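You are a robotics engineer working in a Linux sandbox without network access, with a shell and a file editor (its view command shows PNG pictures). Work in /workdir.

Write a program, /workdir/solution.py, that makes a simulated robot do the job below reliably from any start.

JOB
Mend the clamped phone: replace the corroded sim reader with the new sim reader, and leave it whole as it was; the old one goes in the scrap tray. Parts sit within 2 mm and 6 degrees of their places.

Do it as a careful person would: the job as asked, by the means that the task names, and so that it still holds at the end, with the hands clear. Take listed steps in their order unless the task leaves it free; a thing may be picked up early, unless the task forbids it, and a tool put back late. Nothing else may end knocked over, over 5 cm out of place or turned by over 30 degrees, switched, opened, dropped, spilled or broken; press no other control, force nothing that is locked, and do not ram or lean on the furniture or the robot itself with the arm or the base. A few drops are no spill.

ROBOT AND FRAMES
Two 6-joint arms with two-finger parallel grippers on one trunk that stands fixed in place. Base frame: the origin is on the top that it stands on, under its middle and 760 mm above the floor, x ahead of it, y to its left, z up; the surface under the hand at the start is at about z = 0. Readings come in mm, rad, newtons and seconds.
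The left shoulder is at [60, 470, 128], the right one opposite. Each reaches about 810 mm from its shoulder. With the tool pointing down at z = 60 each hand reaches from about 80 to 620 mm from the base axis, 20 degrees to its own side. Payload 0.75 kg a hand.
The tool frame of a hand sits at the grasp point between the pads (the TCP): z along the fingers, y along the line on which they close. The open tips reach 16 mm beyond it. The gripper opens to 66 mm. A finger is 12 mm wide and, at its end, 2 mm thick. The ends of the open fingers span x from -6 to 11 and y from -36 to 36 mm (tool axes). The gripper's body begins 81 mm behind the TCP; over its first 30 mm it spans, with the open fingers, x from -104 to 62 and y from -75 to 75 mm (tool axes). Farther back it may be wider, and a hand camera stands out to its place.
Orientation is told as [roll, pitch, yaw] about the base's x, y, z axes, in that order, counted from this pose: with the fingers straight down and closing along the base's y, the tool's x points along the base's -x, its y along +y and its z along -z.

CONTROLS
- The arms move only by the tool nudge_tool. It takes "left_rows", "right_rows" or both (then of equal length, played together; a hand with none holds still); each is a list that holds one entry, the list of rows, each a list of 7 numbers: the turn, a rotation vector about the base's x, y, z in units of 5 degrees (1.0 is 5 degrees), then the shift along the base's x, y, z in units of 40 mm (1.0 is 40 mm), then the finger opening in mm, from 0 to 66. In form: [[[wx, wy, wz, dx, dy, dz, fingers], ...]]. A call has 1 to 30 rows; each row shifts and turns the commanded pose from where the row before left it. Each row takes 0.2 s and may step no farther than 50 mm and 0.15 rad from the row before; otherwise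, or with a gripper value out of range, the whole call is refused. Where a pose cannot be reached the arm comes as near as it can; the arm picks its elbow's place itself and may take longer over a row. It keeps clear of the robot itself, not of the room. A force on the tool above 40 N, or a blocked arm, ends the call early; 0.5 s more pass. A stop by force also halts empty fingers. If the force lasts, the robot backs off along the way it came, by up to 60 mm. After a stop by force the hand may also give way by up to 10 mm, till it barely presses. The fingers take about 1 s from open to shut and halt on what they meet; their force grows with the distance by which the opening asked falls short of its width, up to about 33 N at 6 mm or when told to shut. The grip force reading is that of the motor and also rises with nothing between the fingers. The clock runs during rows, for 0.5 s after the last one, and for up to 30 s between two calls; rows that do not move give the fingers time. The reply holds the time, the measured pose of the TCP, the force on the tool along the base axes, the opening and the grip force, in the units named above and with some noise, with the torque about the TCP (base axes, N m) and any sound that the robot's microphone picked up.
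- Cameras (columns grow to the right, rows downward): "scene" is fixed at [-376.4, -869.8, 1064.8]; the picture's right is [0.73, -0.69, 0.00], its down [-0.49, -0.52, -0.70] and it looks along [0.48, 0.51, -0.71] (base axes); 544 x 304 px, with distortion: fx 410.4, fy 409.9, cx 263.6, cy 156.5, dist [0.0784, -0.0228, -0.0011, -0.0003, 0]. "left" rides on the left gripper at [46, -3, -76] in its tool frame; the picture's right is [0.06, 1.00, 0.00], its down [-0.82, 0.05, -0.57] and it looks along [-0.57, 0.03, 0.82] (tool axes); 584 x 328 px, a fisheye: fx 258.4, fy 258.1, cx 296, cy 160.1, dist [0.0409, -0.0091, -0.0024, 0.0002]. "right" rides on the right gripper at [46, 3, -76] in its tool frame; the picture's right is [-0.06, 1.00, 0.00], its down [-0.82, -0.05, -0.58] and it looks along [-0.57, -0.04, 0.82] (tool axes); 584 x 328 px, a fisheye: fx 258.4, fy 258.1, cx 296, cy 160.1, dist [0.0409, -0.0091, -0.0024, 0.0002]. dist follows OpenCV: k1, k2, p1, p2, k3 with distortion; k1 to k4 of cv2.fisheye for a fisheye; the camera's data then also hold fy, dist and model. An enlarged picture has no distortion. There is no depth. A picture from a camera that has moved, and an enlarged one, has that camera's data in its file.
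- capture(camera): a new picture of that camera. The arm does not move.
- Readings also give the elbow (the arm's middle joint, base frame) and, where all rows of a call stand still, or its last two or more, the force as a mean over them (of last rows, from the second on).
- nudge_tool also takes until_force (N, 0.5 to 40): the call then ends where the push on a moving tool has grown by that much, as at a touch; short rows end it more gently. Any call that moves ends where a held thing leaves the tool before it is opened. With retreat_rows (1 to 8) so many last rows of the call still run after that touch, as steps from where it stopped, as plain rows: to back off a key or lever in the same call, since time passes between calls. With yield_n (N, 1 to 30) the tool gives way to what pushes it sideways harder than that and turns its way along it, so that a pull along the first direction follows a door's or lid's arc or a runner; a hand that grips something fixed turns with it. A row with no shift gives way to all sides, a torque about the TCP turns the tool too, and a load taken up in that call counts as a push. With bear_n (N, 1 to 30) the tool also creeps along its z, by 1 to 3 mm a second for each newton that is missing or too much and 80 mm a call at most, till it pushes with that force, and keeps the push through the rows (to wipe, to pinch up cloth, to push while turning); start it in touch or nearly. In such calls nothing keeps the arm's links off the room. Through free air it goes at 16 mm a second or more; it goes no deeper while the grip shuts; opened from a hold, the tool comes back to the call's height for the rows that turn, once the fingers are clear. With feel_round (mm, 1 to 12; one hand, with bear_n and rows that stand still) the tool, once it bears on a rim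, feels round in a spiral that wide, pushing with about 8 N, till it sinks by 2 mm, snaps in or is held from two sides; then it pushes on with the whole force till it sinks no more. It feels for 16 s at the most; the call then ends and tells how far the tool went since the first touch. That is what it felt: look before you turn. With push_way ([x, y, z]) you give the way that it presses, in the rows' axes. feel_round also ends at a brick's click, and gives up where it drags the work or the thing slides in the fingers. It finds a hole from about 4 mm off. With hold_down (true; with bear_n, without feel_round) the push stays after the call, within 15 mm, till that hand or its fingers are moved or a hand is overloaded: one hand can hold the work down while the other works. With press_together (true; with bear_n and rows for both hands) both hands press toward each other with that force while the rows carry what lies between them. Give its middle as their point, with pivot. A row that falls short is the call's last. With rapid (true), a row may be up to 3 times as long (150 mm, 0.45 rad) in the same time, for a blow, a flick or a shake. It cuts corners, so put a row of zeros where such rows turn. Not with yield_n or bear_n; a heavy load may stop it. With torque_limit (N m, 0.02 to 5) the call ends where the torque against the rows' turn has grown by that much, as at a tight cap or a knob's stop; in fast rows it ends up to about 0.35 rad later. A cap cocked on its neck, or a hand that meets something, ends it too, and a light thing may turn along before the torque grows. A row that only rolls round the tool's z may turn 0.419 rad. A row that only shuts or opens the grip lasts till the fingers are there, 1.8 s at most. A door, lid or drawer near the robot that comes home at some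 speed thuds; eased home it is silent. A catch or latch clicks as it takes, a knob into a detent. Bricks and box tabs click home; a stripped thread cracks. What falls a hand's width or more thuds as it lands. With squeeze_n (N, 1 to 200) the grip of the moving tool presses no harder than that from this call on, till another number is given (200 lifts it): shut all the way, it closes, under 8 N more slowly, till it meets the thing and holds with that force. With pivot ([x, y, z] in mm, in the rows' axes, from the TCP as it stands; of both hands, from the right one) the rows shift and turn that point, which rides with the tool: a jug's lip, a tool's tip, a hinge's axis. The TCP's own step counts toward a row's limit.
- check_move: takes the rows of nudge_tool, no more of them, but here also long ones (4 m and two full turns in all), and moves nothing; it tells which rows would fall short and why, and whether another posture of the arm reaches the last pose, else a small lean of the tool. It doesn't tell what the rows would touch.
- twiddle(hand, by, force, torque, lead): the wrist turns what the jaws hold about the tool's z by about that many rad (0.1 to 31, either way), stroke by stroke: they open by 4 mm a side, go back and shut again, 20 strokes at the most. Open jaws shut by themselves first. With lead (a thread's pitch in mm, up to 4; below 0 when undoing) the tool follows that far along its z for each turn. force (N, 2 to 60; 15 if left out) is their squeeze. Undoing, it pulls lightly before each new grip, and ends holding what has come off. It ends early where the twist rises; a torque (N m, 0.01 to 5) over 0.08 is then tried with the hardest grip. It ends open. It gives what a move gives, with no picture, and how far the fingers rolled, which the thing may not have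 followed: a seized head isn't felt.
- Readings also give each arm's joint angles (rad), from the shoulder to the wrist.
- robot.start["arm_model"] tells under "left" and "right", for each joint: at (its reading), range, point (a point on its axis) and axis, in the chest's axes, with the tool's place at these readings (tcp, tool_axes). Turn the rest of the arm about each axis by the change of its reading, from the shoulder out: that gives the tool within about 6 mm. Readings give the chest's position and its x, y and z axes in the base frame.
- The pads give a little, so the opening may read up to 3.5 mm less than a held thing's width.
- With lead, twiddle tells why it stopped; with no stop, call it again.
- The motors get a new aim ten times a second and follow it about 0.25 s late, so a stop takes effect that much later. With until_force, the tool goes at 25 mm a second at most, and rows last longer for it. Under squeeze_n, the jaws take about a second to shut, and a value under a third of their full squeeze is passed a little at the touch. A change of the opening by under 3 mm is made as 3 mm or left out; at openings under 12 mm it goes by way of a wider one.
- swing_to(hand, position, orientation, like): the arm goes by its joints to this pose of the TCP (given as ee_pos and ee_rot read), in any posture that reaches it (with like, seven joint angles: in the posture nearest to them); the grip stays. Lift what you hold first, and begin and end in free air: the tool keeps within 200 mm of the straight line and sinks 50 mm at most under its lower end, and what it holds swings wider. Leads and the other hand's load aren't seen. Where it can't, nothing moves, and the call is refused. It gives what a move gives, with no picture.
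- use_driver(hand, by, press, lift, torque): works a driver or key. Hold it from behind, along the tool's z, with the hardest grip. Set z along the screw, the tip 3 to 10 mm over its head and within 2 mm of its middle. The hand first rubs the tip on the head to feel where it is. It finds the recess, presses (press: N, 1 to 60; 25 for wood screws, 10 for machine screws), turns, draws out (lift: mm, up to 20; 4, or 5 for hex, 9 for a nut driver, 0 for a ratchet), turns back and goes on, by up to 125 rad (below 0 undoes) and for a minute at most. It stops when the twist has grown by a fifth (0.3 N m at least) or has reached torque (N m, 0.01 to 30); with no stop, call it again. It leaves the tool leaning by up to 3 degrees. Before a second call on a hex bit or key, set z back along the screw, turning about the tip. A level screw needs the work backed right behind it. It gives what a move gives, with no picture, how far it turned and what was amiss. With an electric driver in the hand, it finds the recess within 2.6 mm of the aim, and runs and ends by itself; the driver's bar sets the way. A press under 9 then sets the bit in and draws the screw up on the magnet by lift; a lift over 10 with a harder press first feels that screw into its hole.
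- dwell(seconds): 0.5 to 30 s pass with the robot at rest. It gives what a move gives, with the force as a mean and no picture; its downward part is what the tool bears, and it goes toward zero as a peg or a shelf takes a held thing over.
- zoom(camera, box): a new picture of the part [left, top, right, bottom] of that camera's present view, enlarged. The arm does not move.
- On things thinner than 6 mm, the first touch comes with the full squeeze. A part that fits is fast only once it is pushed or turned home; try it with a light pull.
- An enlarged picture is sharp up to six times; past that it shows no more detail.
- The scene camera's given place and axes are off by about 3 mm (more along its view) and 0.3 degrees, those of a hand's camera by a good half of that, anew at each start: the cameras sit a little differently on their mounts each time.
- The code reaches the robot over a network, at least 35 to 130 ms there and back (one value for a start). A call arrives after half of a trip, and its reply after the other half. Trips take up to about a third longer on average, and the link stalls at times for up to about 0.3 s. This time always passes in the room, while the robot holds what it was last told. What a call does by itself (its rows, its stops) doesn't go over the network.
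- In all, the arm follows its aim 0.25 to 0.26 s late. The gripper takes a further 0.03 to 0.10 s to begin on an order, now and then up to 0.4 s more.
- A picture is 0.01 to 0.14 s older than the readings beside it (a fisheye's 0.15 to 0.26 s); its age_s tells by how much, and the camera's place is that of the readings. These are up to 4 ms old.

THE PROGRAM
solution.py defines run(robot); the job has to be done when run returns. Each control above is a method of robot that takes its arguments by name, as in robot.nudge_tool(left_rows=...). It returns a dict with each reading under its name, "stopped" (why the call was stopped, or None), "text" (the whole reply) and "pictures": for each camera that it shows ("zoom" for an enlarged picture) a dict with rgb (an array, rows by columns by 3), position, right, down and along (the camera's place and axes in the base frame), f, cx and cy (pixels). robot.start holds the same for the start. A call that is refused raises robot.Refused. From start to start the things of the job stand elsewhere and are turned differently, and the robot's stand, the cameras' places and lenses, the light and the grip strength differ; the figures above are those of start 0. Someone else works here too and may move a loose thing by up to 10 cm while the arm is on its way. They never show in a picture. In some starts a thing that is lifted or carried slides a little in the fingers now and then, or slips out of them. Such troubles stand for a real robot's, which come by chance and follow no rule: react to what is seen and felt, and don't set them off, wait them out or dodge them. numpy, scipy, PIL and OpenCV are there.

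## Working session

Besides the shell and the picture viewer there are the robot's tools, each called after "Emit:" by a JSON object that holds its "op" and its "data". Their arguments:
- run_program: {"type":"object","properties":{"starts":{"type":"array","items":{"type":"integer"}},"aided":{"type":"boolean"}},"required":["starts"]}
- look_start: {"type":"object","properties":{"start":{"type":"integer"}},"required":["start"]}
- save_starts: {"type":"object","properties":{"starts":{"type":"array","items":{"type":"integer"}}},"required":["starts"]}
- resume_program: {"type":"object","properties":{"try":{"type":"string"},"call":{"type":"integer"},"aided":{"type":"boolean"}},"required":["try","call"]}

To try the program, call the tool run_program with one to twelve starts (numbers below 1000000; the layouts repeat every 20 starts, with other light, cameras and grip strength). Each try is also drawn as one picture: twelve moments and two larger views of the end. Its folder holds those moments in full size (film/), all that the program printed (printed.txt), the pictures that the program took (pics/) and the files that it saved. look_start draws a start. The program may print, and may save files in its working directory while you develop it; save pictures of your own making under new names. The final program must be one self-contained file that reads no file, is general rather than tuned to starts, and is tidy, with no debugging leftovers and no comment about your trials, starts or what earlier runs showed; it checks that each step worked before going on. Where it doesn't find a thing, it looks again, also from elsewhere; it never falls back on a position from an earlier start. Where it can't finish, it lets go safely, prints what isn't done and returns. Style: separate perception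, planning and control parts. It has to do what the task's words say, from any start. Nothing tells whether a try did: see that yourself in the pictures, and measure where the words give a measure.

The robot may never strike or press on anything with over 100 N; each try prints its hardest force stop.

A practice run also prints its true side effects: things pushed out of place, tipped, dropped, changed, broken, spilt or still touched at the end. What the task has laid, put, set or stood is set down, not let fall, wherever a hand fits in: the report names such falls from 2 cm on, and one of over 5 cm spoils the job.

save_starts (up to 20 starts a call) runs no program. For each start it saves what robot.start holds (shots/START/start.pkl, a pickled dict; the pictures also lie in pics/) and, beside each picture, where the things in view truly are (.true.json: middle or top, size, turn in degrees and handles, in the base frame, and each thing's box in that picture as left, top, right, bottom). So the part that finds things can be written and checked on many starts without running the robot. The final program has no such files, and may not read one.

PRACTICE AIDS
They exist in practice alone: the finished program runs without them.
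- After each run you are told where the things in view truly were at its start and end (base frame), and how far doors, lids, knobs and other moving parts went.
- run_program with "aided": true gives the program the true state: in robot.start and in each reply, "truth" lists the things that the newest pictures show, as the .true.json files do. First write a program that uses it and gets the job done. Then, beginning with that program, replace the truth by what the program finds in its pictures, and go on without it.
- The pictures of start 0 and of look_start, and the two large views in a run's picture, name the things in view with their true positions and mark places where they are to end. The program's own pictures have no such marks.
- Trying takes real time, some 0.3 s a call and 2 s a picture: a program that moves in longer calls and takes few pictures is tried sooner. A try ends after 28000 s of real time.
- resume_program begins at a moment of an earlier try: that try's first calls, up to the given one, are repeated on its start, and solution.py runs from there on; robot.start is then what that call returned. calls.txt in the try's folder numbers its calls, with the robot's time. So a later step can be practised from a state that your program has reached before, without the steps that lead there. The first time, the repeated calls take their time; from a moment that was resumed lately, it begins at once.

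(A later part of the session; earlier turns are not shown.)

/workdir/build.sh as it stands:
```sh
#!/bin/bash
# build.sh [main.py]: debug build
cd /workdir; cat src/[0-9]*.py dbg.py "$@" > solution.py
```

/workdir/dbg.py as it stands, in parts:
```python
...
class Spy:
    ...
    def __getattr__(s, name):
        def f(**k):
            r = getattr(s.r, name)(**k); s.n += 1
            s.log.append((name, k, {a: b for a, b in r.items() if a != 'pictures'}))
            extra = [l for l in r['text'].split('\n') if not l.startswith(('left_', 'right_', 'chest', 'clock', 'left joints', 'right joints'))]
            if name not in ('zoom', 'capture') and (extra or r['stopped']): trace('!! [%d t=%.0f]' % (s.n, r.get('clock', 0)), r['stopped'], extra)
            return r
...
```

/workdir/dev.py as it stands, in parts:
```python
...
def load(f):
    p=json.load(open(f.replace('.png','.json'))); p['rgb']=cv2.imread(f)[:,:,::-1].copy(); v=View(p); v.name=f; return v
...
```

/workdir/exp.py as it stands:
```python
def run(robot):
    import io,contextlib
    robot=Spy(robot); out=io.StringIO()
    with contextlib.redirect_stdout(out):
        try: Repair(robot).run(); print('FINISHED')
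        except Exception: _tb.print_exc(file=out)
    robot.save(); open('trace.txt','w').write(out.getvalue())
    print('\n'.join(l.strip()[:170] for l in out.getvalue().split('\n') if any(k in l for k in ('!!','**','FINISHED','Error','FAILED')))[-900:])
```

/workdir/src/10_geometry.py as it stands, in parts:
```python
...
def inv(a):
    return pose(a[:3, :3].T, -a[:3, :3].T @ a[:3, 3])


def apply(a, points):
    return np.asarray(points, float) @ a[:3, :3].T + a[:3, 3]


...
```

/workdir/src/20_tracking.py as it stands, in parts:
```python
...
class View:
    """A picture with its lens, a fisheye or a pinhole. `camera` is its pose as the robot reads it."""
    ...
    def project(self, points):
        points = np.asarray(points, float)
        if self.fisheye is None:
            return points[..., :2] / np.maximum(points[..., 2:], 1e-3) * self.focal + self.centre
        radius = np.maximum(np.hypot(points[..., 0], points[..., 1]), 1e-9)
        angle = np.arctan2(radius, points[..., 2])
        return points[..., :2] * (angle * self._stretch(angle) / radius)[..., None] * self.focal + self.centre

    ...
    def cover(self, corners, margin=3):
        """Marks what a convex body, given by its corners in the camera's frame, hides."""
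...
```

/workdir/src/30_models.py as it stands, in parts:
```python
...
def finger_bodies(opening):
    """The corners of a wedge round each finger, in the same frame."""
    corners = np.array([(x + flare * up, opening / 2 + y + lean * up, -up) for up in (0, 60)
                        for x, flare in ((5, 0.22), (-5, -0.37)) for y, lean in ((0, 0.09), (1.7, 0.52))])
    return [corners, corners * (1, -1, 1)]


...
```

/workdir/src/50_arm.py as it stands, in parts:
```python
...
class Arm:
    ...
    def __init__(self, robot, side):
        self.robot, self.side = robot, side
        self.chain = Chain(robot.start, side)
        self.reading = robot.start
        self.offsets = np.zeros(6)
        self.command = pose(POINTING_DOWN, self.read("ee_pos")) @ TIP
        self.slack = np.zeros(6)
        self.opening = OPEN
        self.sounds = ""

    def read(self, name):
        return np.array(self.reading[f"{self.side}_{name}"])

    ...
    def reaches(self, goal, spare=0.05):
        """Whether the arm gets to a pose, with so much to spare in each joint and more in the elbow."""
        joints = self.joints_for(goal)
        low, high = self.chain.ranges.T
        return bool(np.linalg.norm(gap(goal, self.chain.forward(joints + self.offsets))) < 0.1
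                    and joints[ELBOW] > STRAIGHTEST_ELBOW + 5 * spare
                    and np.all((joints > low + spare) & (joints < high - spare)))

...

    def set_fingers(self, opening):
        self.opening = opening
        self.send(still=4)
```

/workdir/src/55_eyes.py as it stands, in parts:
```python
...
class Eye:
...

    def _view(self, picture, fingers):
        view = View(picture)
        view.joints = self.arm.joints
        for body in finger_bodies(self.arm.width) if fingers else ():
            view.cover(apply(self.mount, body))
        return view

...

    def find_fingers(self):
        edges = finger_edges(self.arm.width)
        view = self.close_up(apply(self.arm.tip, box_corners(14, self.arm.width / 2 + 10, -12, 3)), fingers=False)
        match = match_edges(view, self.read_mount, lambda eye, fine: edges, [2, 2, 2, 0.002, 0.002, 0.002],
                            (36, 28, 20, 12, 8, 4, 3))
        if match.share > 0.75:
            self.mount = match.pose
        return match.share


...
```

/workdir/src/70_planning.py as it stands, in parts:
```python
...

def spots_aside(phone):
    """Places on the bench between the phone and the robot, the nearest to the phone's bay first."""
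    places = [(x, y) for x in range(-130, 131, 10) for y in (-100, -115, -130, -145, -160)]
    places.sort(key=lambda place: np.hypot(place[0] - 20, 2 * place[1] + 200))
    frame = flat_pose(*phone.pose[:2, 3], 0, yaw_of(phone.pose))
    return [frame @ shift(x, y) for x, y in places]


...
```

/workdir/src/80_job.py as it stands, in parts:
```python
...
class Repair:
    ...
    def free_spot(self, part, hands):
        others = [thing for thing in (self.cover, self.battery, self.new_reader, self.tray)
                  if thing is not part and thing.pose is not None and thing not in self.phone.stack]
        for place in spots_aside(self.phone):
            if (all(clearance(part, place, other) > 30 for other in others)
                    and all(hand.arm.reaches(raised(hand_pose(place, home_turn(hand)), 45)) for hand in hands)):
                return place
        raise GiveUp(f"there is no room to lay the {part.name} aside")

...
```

Emit:
{"op": "run_program", "data": {"starts": [0]}}

```text
start 0: the program ran to its end; ended at 114 s after 109 calls; force stops 0; side effects: kp phone is still touched; kp battery is still touched; picture: runs/019_start0/film.png
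truly, at the start (base frame, mm): clamped keypad phone middle [293.0, 10.0, 19.0], turned -90.0 degrees; new sim reader middle [295.0, 170.0, 18.0], turned -90.0 degrees; battery cover middle [293.0, 10.0, 32.0], turned -90.0 degrees; scrap tray top [278.0, -187.0, 17.0], turned -97.0 degrees; scrap tray middle [278.0, -187.0, 21.0], turned -97.0 degrees; opening card middle [380.0, -34.0, 4.0], turned -20.0 degrees; glue remover middle [454.0, -174.0, 28.0], turned 9.0 degrees; toothbrush middle [446.0, -91.0, 12.0], turned -4.0 degrees; precision screwdriver middle [440.0, -108.0, 12.0], turned -3.0 degrees; right mouse button middle [380.0, -263.0, 37.0], slid to -0.0 (shut 0.0, open 1.0); scroll wheel middle [379.0, -276.0, 41.0], turned to 0.0 degrees (shut 0.0, open 360.0); computer mouse middle [355.0, -277.0, 32.0], turned 4.0 degrees; left mouse button middle [382.0, -289.0, 37.0], slid to -0.0 (shut 0.0, open 1.0); slim screwdriver middle [486.0, -129.0, 4.0], turned 0.0 degrees; spare part pad middle [295.0, 170.0, 10.0], turned -90.0 degrees; tweezer leg middle [413.0, 24.0, 7.0], turned to -0.0 degrees (shut 0.0, open 5.0)
truly, at the end (base frame, mm): clamped keypad phone middle [292.0, 10.0, 19.0], turned -90.0 degrees; keypad phone battery middle [292.0, 4.0, 50.0], turned -90.0 degrees; new sim reader middle [295.0, 170.0, 18.0], turned -90.0 degrees; battery cover middle [196.0, -15.0, 7.0], turned -91.0 degrees; scrap tray top [278.0, -187.0, 17.0], turned -97.0 degrees; opening card middle [380.0, -34.0, 4.0], turned -20.0 degrees; spare part pad middle [295.0, 170.0, 9.0], turned -90.0 degrees; silicone work mat middle [399.0, 100.0, 4.0], turned -90.0 degrees; tweezer leg middle [413.0, 24.0, 7.0], turned to -0.0 degrees (shut 0.0, open 5.0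); tweezers middle [408.0, 17.0, 7.0], turned -159.0 degrees; magnet pin middle [421.0, 97.0, 16.0], turned -86.0 degrees; magnet pin middle [458.0, 71.0, 16.0], turned -86.0 degrees; phone mainboard middle [460.0, 98.0, 16.0], turned -86.0 degrees; toothbrush middle [445.0, -91.0, 12.0], turned -4.0 degrees; magnet pin middle [460.0, 125.0, 16.0], turned -86.0 degrees; scrap tray middle [278.0, -187.0, 21.0], turned -97.0 degrees
truly, parts that move: right mouse button slides from 0 (shut) to 1 (open) mm: -0 at the start, -0 to -0 on the way, -0 at the end; scroll wheel turns from 0 (shut) to 360 (open) degrees: 0 at the start, 0 to 0 on the way, 0 at the end; left mouse button slides from 0 (shut) to 1 (open) mm: -0 at the start, -0 to -0 on the way, -0 at the end; tweezer leg turns from 0 (shut) to 5 (open) degrees: -0 at the start, -0 to -0 on the way, -0 at the end; remover speed button slides from 0 (shut) to 1 (open) mm: -0 at the start, -0 to -0 on the way, -0 at the end
go left FAILED 8 steps <292.7 45.7 18.9 yaw 90.8 tilt 44.7> [0.29 -0.07 2.92 | -0.2 -0.2 0.1] [  7.2 -10.4  11.3]
!! [60 t=69] None ['heard: pop']
** raised GiveUp('there is no room to lay the battery aside')
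** raised GiveUp('there is no room to lay the battery aside')
try: Repair(robot).run(); print('FINISHED')
r = f(self, *a, **k)
r = f(self, *a, **k)
```

```bash
cd /workdir && cat runs/019_start0/trace.txt | cut -c1-190 | head -90
```

```text
#0 run
  #0 survey_bench
    #2 rest left
    #3 find right phone <320.0 -20.0 0.0 yaw -90.0 tilt 0.0> (8,8,12,0.06,0.06,0.10)
      m001 phone 245 0.86 [4.66 -0.94 -7.88 | -3.2 2.0 0.2]
      m002 phone 281 1.0 [-4.57 0.97 -7.73 | 3.3 -2.1 0.2]
           survey [277.86  20.14] -85.84 [-0.   -0.27 -0.13  3.92  0.71  0.27] <277.9 20.1 -0.0 yaw -85.8 tilt 0.0>
    fingers right 0.99 [-3.37 -0.47  2.29]
    m003 phone 253 0.96 [1.87 1.87 0.07 | -0.2 -0.4 -1.2]
         survey [280.95  19.82] -88.93 [-0.   -0.19 -0.22  3.84  0.44  2.16] <280.9 19.8 0.1 yaw -88.9 tilt 0.1>
    m004 phone 290 0.99 [2.14 -0.30 1.20 | 0.2 0.2 1.6]
         survey [281.7   18.84] -87.77 [-0.    0.23 -0.81  3.78  0.64  2.57] <281.7 18.8 0.5 yaw -87.8 tilt 0.1>
    m005 phone 261 0.92 [-0.60 -0.29 -1.55 | -0.1 -0.4 -1.4]
         survey [281.63  19.54] -89.88 [-0.    0.04 -0.59  3.74  0.44  3.26] <281.6 19.5 -0.4 yaw -89.9 tilt 0.2>
    #13 rest right
    #14 find left phone <281.6 19.5 -0.4 yaw -89.9 tilt 0.2> (8,8,12,0.06,0.06,0.10)
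      m006 phone 232 0.82 [4.04 -1.13 3.93 | -0.8 2.4 1.0]
      m007 phone 288 1.0 [-4.04 1.12 3.93 | 0.8 -2.4 1.0]
           survey [290.71  13.95] -90.57 [-0.73 -0.49  0.79 -0.47  2.26 -2.07] <290.7 13.9 0.0 yaw -90.6 tilt 0.0>
    fingers left 0.94 [-1.93  1.7  -1.76]
    m008 phone 252 0.95 [-2.47 -1.17 -3.44 | -0.0 0.2 1.1]
         survey [283.03  18.22] -88.27 [ 0.01 -1.58  2.11 -0.7   1.96 -0.09] <283.1 18.2 -1.1 yaw -88.3 tilt 0.2>
    m009 phone 297 1.0 [-1.10 0.12 1.80 | 0.1 -0.1 -2.7]
         survey [283.63  18.84] -90.85 [-0.03 -1.42  1.93 -0.67  2.   -0.05] <283.7 18.9 0.3 yaw -90.9 tilt 0.1>
    m010 phone 267 0.96 [0.69 -0.28 -0.94 | 0.0 0.0 1.6]
         survey [282.16  18.35] -89.02 [ 0.07 -1.6   2.16 -0.65  1.92  0.28] <282.2 18.3 -0.3 yaw -89.0 tilt 0.1>
  #24 hold_down
    send left [284.7   30.43  76.47] F [-1.   2.5  1.6] w 59.0 cmd-read [-0.47 -3.08 -0.82] L 1.6  
    m011 phone 217 0.84 [-2.82 -0.38 -6.19 | -0.5 1.0 0.7]
         survey [293.27   7.99] -89.17 [-0.63  0.38 -1.25 -0.53  3.36 -0.65] <293.3 7.7 -1.0 yaw -89.2 tilt 0.3>
    go left FAILED 8 steps <292.7 45.7 18.9 yaw 90.8 tilt 44.7> [0.29 -0.07 2.92 | -0.2 -0.2 0.1] [  7.2 -10.4  11.3]
    send left [293.12  45.71  21.73] F [ 1.5  0.1 21.6] w 58.7 cmd-read [ -9.24   7.36 -21.41] L 21.6 18 18
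  #40 take_out cover
    send right [ 298.03 -202.42  154.35] F [4.4 5.8 1.7] w 60.1 cmd-read [-0.17  2.35  0.35] L 21.0 18 
    m012 phone 195 0.98 [-3.17 4.44 3.69 | -0.4 0.8 0.3]
         survey [299.86  12.43] -88.76 [-1.76  0.11 -0.48  3.79  0.5   0.82] <299.8 12.6 1.1 yaw -88.8 tilt 0.4>
    #44 grip right cover <300.1 6.4 30.2 yaw 91.2 tilt 0.4>
      go right ok 9 steps <300.1 6.4 30.2 yaw 91.2 tilt 0.4> [-0.10 -0.67 0.04 | 0.5 -0.3 -0.0] [-3.7 -8.   0.5]
      send right [296.67   6.96  30.27] F [-2.4 -5.3  1.4] w 46.8 cmd-read [ 5.29  2.48 -1.12] L 22.3 18 
    !! [60 t=69] None ['heard: pop']
    step [296.87   7.17  33.46] [0.19 0.22 -0.31 | -0.3 0.2 -0.0] [-4.4 -8.1 -0.1]
    send right [296.6    7.09  34.67] F [ -5.2 -11.1  -1.6] w 46.8 cmd-read [6.06 3.89 3.34] L 22.1 18 
    send right [296.88   7.26  36.26] F [-4.6 -8.3 -3.4] w 46.8 cmd-read [5.75 3.71 4.75] L 20.8 18 
    send right [296.82   6.93  37.85] F [-4.3 -6.7 -3.3] w 46.8 cmd-read [5.78 4.04 6.16] L 22.0 18 
    send right [296.79   6.7   39.14] F [-2.8 -5.5 -4.3] w 46.8 cmd-read [5.78 4.27 7.86] L 21.4 18 
    send right [296.55   6.46  40.04] F [ 0.1 -0.7 -3.9] w 46.8 cmd-read [6.   4.53 9.98] L 21.4 18 
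    send right [297.38   5.73  42.03] F [-2.1 -2.9 -5. ] w 46.8 cmd-read [ 5.11  5.26 10.98] L 21.5 18 
    send right [297.17   5.91  44.34] F [-0.2 -2.8 -5.2] w 46.8 cmd-read [ 5.3   5.09 11.69] L 20.7 18 
    send right [297.65   6.19  47.33] F [-0.9 -1.  -4.8] w 46.8 cmd-read [ 4.8   4.79 11.69] L 21.8 18 
    #68 lift right
      m013 cover 122 1.0 [0.49 -0.13 -1.68 | -0.3 -0.5 -0.1]
           tip in part [5.57 0.1  6.7 ] [0.33 0.48 0.08]
  #70 free_spot cover (right)
    -> <200.3 -9.6 0.0 yaw -88.8 tilt 0.0>
  #70 set_down right <200.3 -9.6 0.0 yaw -88.8 tilt 0.0>
    #74 release right
      send right [199.98 -16.3    4.73] F [-2.7 -5.9  1.8] w 56.9 cmd-read [ 5.03  5.93 -3.81] L 21.9 18 
    m014 cover 139 1.0 [1.27 -0.18 0.24 | -0.2 0.2 -0.3]
  #77 take_out battery
    send right [200.15 -15.34  32.83] F [ 1.2  2.5 -4. ] w 47.9 cmd-read [3.52 8.52 8.49] L 22.1 18 
    m015 phone 195 0.97 [-0.37 -3.15 -0.96 | 0.3 0.2 0.4]
         survey [296.41  12.35] -88.45 [-1.72  0.12 -0.49  3.73  0.6   0.91] <296.3 12.5 0.1 yaw -88.4 tilt 0.4>
    #84 grip right battery <296.5 5.2 32.1 yaw 91.6 tilt 0.4>
      go right ok 13 steps <296.5 5.2 32.1 yaw 91.6 tilt 0.4> [-0.59 0.12 -0.17 | 0.6 -0.1 0.0] [-2.1 -4.8 -0.4]
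      send right [295.98   5.39  32.07] F [-1.  -2.6  1.2] w 34.9 cmd-read [3.48 5.38 2.62] L 21.7 18 
    step [295.71   5.04  33.27] [-0.27 -0.34 -2.30 | -0.2 0.1 -0.1] [ -5.5 -10.2  -5.3]
    send right [295.36   5.11  35.36] F [-4.  -9.4 -4.1] w 34.9 cmd-read [4.12 5.71 5.87] L 22.0 18 
    send right [295.95   6.1   38.97] F [-3.9 -8.2 -3.5] w 34.9 cmd-read [3.52 4.69 5.27] L 21.5 18 
    send right [295.39   5.47  39.26] F [-0.8 -4.1 -2.7] w 34.9 cmd-read [4.05 5.34 7.98] L 24.5 18 
    send right [295.08   5.02  41.15] F [-2.3 -3.3 -4.3] w 34.9 cmd-read [4.28 5.81 9.1 ] L 23.6 18 
    #106 lift right
      m016 battery 73 0.99 [0.39 -0.08 -0.84 | -0.3 -1.0 0.0]
           tip in part [-0.34  0.06  2.98] [ 0.33  0.95 -0.05]
  #109 free_spot battery (right)
    ** raised GiveUp('there is no room to lay the battery aside')
  ** raised GiveUp('there is no room to lay the battery aside')
Traceback (most recent call last):
  File "solution.py", line 1299, in run
    try: Repair(robot).run(); print('FINISHED')
         ~~~~~~~~~~~~~~~~~^^
  File "solution.py", line 1241, in g
    r = f(self, *a, **k)
  File "solution.py", line 1196, in run
    self.set_down(self.right, self.free_spot(part, [self.right]))
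                              ~~~~~~~~~~~~~~^^^^^^^^^^^^^^^^^^^^
  File "solution.py", line 1241, in g
    r = f(self, *a, **k)
  File "solution.py", line 1138, in free_spot
    raise GiveUp(f"there is no room to lay the {part.name} aside")
<run_path>.GiveUp: there is no room to lay the battery aside
```

```bash
cd /workdir && python3 - <<'EOF'
p='src/55_eyes.py'; s=open(p).read()
old=s[s.index("    def _view(self, picture, fingers):"):s.index("    def find_fingers(self):")]
new='''    def _take(self, control, key, fingers, **options):
        """Pictures lag behind the readings, so the arm comes to rest first."""
        if not self.arm.reading.get("pictures"):
            self.arm.robot.dwell(seconds=0.6)
        self.arm.reading = control(camera=self.arm.side, **options)
        view = View(self.arm.reading["pictures"][key])
        view.joints = self.arm.joints
        for body in finger_bodies(self.arm.width) if fingers else ():
            view.cover(apply(self.mount, body))
        return view

    def wide(self):
        return self._take(self.arm.robot.capture, self.arm.side, True)

    def close_up(self, points, fingers=True):
        """An enlarged picture of the given points of the room."""
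        pixels = self.lens.project(apply(self.mount @ inv(self.arm.tip), points))
        low = np.clip(pixels.min(0) - 4, 0, self.lens.size - 60)
        high = np.clip(pixels.max(0) + 4, low + 60, self.lens.size)
        return self._take(self.arm.robot.zoom, "zoom", fingers, box=[float(v) for v in (*low, *high)])

'''
s=s.replace(old,new); open(p,'w').write(s)
p='src/70_planning.py'; s=open(p).read()
s=s.replace('''def spots_aside(phone):
    """Places on the bench between the phone and the robot, the nearest to the phone's bay first."""''','''def spots_aside(phone, part):
    """Places on the bench between the phone and the robot; long parts go toward the right, short ones left."""''').replace("place[0] - 20,","place[0] - (1.9 * part.size[0] - 115),")
open(p,'w').write(s)
p='src/80_job.py'; s=open(p).read()
s=s.replace("spots_aside(self.phone)","spots_aside(self.phone, part)"); open(p,'w').write(s)
p='dbg.py'; s=open(p).read()
s=s.replace("if name not in ('zoom', 'capture') and","if name not in ('zoom', 'capture', 'dwell') and"); open(p,'w').write(s)
EOF
python3 - <<'EOF'
import pickle
L=pickle.load(open('/workdir/runs/019_start0/log.pkl','rb'))
for i in range(3,9): print(L[i][0],L[i][2]['clock'],L[i][2].get('right_ee_pos'),L[i][2].get('right_ee_rot'))
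EOF
./build.sh exp.py && python3 -c "import solution"
```

```text
nudge_tool 10.2 [317.7, -58.5, 129.0] [0.014, -0.075, 1.574]Traceback (most recent call last):
  File "<stdin>", line 3, in <module>
KeyError: 'clock'
```

Emit:
{"op": "run_program", "data": {"starts": [0]}}

```text
start 0: the program ran to its end; ended at 11 s after 6 calls; force stops 0; side effects: none; picture: runs/020_start0/film.png
truly, at the start (base frame, mm): clamped keypad phone middle [293.0, 10.0, 19.0], turned -90.0 degrees; new sim reader middle [295.0, 170.0, 18.0], turned -90.0 degrees; battery cover middle [293.0, 10.0, 32.0], turned -90.0 degrees; scrap tray top [278.0, -187.0, 17.0], turned -97.0 degrees; scrap tray middle [278.0, -187.0, 21.0], turned -97.0 degrees; opening card middle [380.0, -34.0, 4.0], turned -20.0 degrees; glue remover middle [454.0, -174.0, 28.0], turned 9.0 degrees; toothbrush middle [446.0, -91.0, 12.0], turned -4.0 degrees; precision screwdriver middle [440.0, -108.0, 12.0], turned -3.0 degrees; right mouse button middle [380.0, -263.0, 37.0], slid to -0.0 (shut 0.0, open 1.0); scroll wheel middle [379.0, -276.0, 41.0], turned to 0.0 degrees (shut 0.0, open 360.0); computer mouse middle [355.0, -277.0, 32.0], turned 4.0 degrees; left mouse button middle [382.0, -289.0, 37.0], slid to -0.0 (shut 0.0, open 1.0); slim screwdriver middle [486.0, -129.0, 4.0], turned 0.0 degrees; spare part pad middle [295.0, 170.0, 10.0], turned -90.0 degrees; tweezer leg middle [413.0, 24.0, 7.0], turned to -0.0 degrees (shut 0.0, open 5.0)
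truly, at the end (base frame, mm): clamped keypad phone middle [293.0, 10.0, 19.0], turned -90.0 degrees; new sim reader middle [295.0, 170.0, 18.0], turned -90.0 degrees; battery cover middle [293.0, 10.0, 32.0], turned -90.0 degrees; scrap tray top [278.0, -187.0, 17.0], turned -97.0 degrees; opening card middle [380.0, -34.0, 4.0], turned -20.0 degrees; spare part pad middle [295.0, 170.0, 10.0], turned -90.0 degrees; scrap tray middle [278.0, -187.0, 21.0], turned -97.0 degrees; toothbrush middle [446.0, -91.0, 12.0], turned -4.0 degrees; tweezer leg middle [413.0, 24.0, 7.0], turned to -0.0 degrees (shut 0.0, open 5.0); tweezers middle [409.0, 18.0, 7.0], turned -159.0 degrees; precision screwdriver middle [440.0, -108.0, 12.0], turned -3.0 degrees; opened phone middle [485.0, -39.0, 11.0], turned -89.0 degrees; glue remover middle [454.0, -174.0, 28.0], turned 9.0 degrees; remover speed button middle [478.0, -145.0, 27.0], slid to -0.0 (shut 0.0, open 1.0); slim screwdriver middle [486.0, -129.0, 4.0], turned 0.0 degrees; wiping tissue middle [488.0, -7.0, 15.0], its own corners [[462.0, 36.0, 16.0], [448.0, -28.0, 12.0], [510.0, -52.0, 12.0], [532.0, 13.0, 9.0]], 86% lying open
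truly, parts that move: right mouse button slides from 0 (shut) to 1 (open) mm: -0 at the start, -0 to -0 on the way, -0 at the end; scroll wheel turns from 0 (shut) to 360 (open) degrees: 0 at the start, 0 to 0 on the way, 0 at the end; left mouse button slides from 0 (shut) to 1 (open) mm: -0 at the start, -0 to -0 on the way, -0 at the end; tweezer leg turns from 0 (shut) to 5 (open) degrees: -0 at the start, -0 to -0 on the way, -0 at the end; remover speed button slides from 0 (shut) to 1 (open) mm: -0 at the start, -0 to -0 on the way, -0 at the end
try: Repair(robot).run(); print('FINISHED')
r = f(self, *a, **k)
r = f(self, *a, **k)
r = f(self, *a, **k)
KeyError: 'right_joint angles'
```

```bash
cd /workdir && python3 - <<'EOF'
p='src/55_eyes.py'; s=open(p).read()
s=s.replace('''        if not self.arm.reading.get("pictures"):
            self.arm.robot.dwell(seconds=0.6)
        self.arm.reading = control(camera=self.arm.side, **options)
        view = View(self.arm.reading["pictures"][key])
''','''        self.arm.settle()
        view = View(control(camera=self.arm.side, **options)["pictures"][key])
''')
s=s.replace('''        """An enlarged picture of the given points of the room."""
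''','''        """An enlarged picture of the given points of the room."""
''')
open(p,'w').write(s)
p='src/50_arm.py'; s=open(p).read()
s=s.replace('''        self.sounds = ""

''','''        self.sounds = ""
        self.settled = True

''',1).replace('''        joints = self.joints
        before =''','''        joints, self.settled = self.joints, False
        before =''')
s=s.replace('''    def set_fingers(''','''    def settle(self):
        if not self.settled:
            self.reading, self.settled = self.robot.dwell(seconds=0.6), True

    def set_fingers(''')
open(p,'w').write(s)
EOF
./build.sh exp.py && python3 -c "import solution"
```

```text
(no output)
```

Emit:
{"op": "run_program", "data": {"starts": [0]}}

```text
start 0: the program ran to its end; ended at 150 s after 139 calls; force stops 0; side effects: kp phone is still touched; picture: runs/021_start0/film.png
truly, at the start (base frame, mm): clamped keypad phone middle [293.0, 10.0, 19.0], turned -90.0 degrees; new sim reader middle [295.0, 170.0, 18.0], turned -90.0 degrees; battery cover middle [293.0, 10.0, 32.0], turned -90.0 degrees; scrap tray top [278.0, -187.0, 17.0], turned -97.0 degrees; scrap tray middle [278.0, -187.0, 21.0], turned -97.0 degrees; opening card middle [380.0, -34.0, 4.0], turned -20.0 degrees; glue remover middle [454.0, -174.0, 28.0], turned 9.0 degrees; toothbrush middle [446.0, -91.0, 12.0], turned -4.0 degrees; precision screwdriver middle [440.0, -108.0, 12.0], turned -3.0 degrees; right mouse button middle [380.0, -263.0, 37.0], slid to -0.0 (shut 0.0, open 1.0); scroll wheel middle [379.0, -276.0, 41.0], turned to 0.0 degrees (shut 0.0, open 360.0); computer mouse middle [355.0, -277.0, 32.0], turned 4.0 degrees; left mouse button middle [382.0, -289.0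, 37.0], slid to -0.0 (shut 0.0, open 1.0); slim screwdriver middle [486.0, -129.0, 4.0], turned 0.0 degrees; spare part pad middle [295.0, 170.0, 10.0], turned -90.0 degrees; tweezer leg middle [413.0, 24.0, 7.0], turned to -0.0 degrees (shut 0.0, open 5.0)
truly, at the end (base frame, mm): clamped keypad phone middle [293.0, 10.0, 19.0], turned -90.0 degrees; keypad phone battery middle [194.0, 27.0, 3.0], turned -90.0 degrees; new sim reader middle [295.0, 170.0, 18.0], turned -90.0 degrees; battery cover middle [196.0, -95.0, 7.0], turned -90.0 degrees; corroded sim reader middle [293.0, 3.0, 27.0], turned -90.0 degrees; scrap tray top [278.0, -187.0, 17.0], turned -97.0 degrees; opening card middle [381.0, -34.0, 4.0], turned -20.0 degrees; tweezer leg middle [413.0, 24.0, 7.0], turned to -0.0 degrees (shut 0.0, open 5.0); silicone work mat middle [400.0, 100.0, 4.0], turned -90.0 degrees; tweezers middle [409.0, 17.0, 7.0], turned -159.0 degrees; spare part pad middle [295.0, 170.0, 9.0], turned -90.0 degrees; magnet pin middle [422.0, 97.0, 16.0], turned -85.0 degrees; magnet pin middle [459.0, 71.0, 16.0], turned -85.0 degrees; phone mainboard middle [461.0, 98.0, 16.0], turned -85.0 degrees; toothbrush middle [446.0, -92.0, 12.0], turned -4.0 degrees; magnet pin middle [461.0, 125.0, 16.0], turned -85.0 degrees
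truly, parts that move: right mouse button slides from 0 (shut) to 1 (open) mm: -0 at the start, -0 to -0 on the way, -0 at the end; scroll wheel turns from 0 (shut) to 360 (open) degrees: 0 at the start, 0 to 0 on the way, 0 at the end; left mouse button slides from 0 (shut) to 1 (open) mm: -0 at the start, -0 to -0 on the way, -0 at the end; tweezer leg turns from 0 (shut) to 5 (open) degrees: -0 at the start, -0 to -0 on the way, -0 at the end; remover speed button slides from 0 (shut) to 1 (open) mm: -0 at the start, -0 to -0 on the way, -0 at the end
!! [55 t=70] None ['heard: pop']
go right FAILED 14 steps <294.2 8.0 32.1 yaw 91.6 tilt 0.3> [0.27 -0.86 -0.96 | 0.4 0.1 -0.1] [1.7 5.7 3.5]
** raised Setback('the fingers missed the old SIM reader')
** raised Setback('the fingers missed the old SIM reader')
** raised Setback('the fingers missed the old SIM reader')
try: Repair(robot).run(); print('FINISHED')
r = f(self, *a, **k)
r = f(self, *a, **k)
r = f(self, *a, **k)
```

```bash
cd /workdir && ls && ls runs | tail -5 && wc -l src/*.py
```

```text
an1.py
an2.py
an3.py
an4.py
an5.py
an6.py
an7.py
an8.py
an9.py
build.sh
cam.py
dbg.py
dev.py
exp.py
fit.py
kin.py
m1.py
m2.py
m3.pkl
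m3.py
m4.py
m5.pkl
m5.py
m6.pkl
m6.py
m7.py
m8.py
mont.py
old
pics
poses005.pkl
runs
shots
solution.py
src
start0
t1.py
t2.py
xl.py
xlib.py
017_start7
018_start0
019_start0
020_start0
021_start0
   15 src/00_head.py
   75 src/10_geometry.py
  187 src/20_tracking.py
   95 src/30_models.py
   85 src/40_finding.py
  188 src/50_arm.py
   91 src/55_eyes.py
  153 src/60_things.py
   63 src/70_planning.py
  261 src/80_job.py
 1213 total
```

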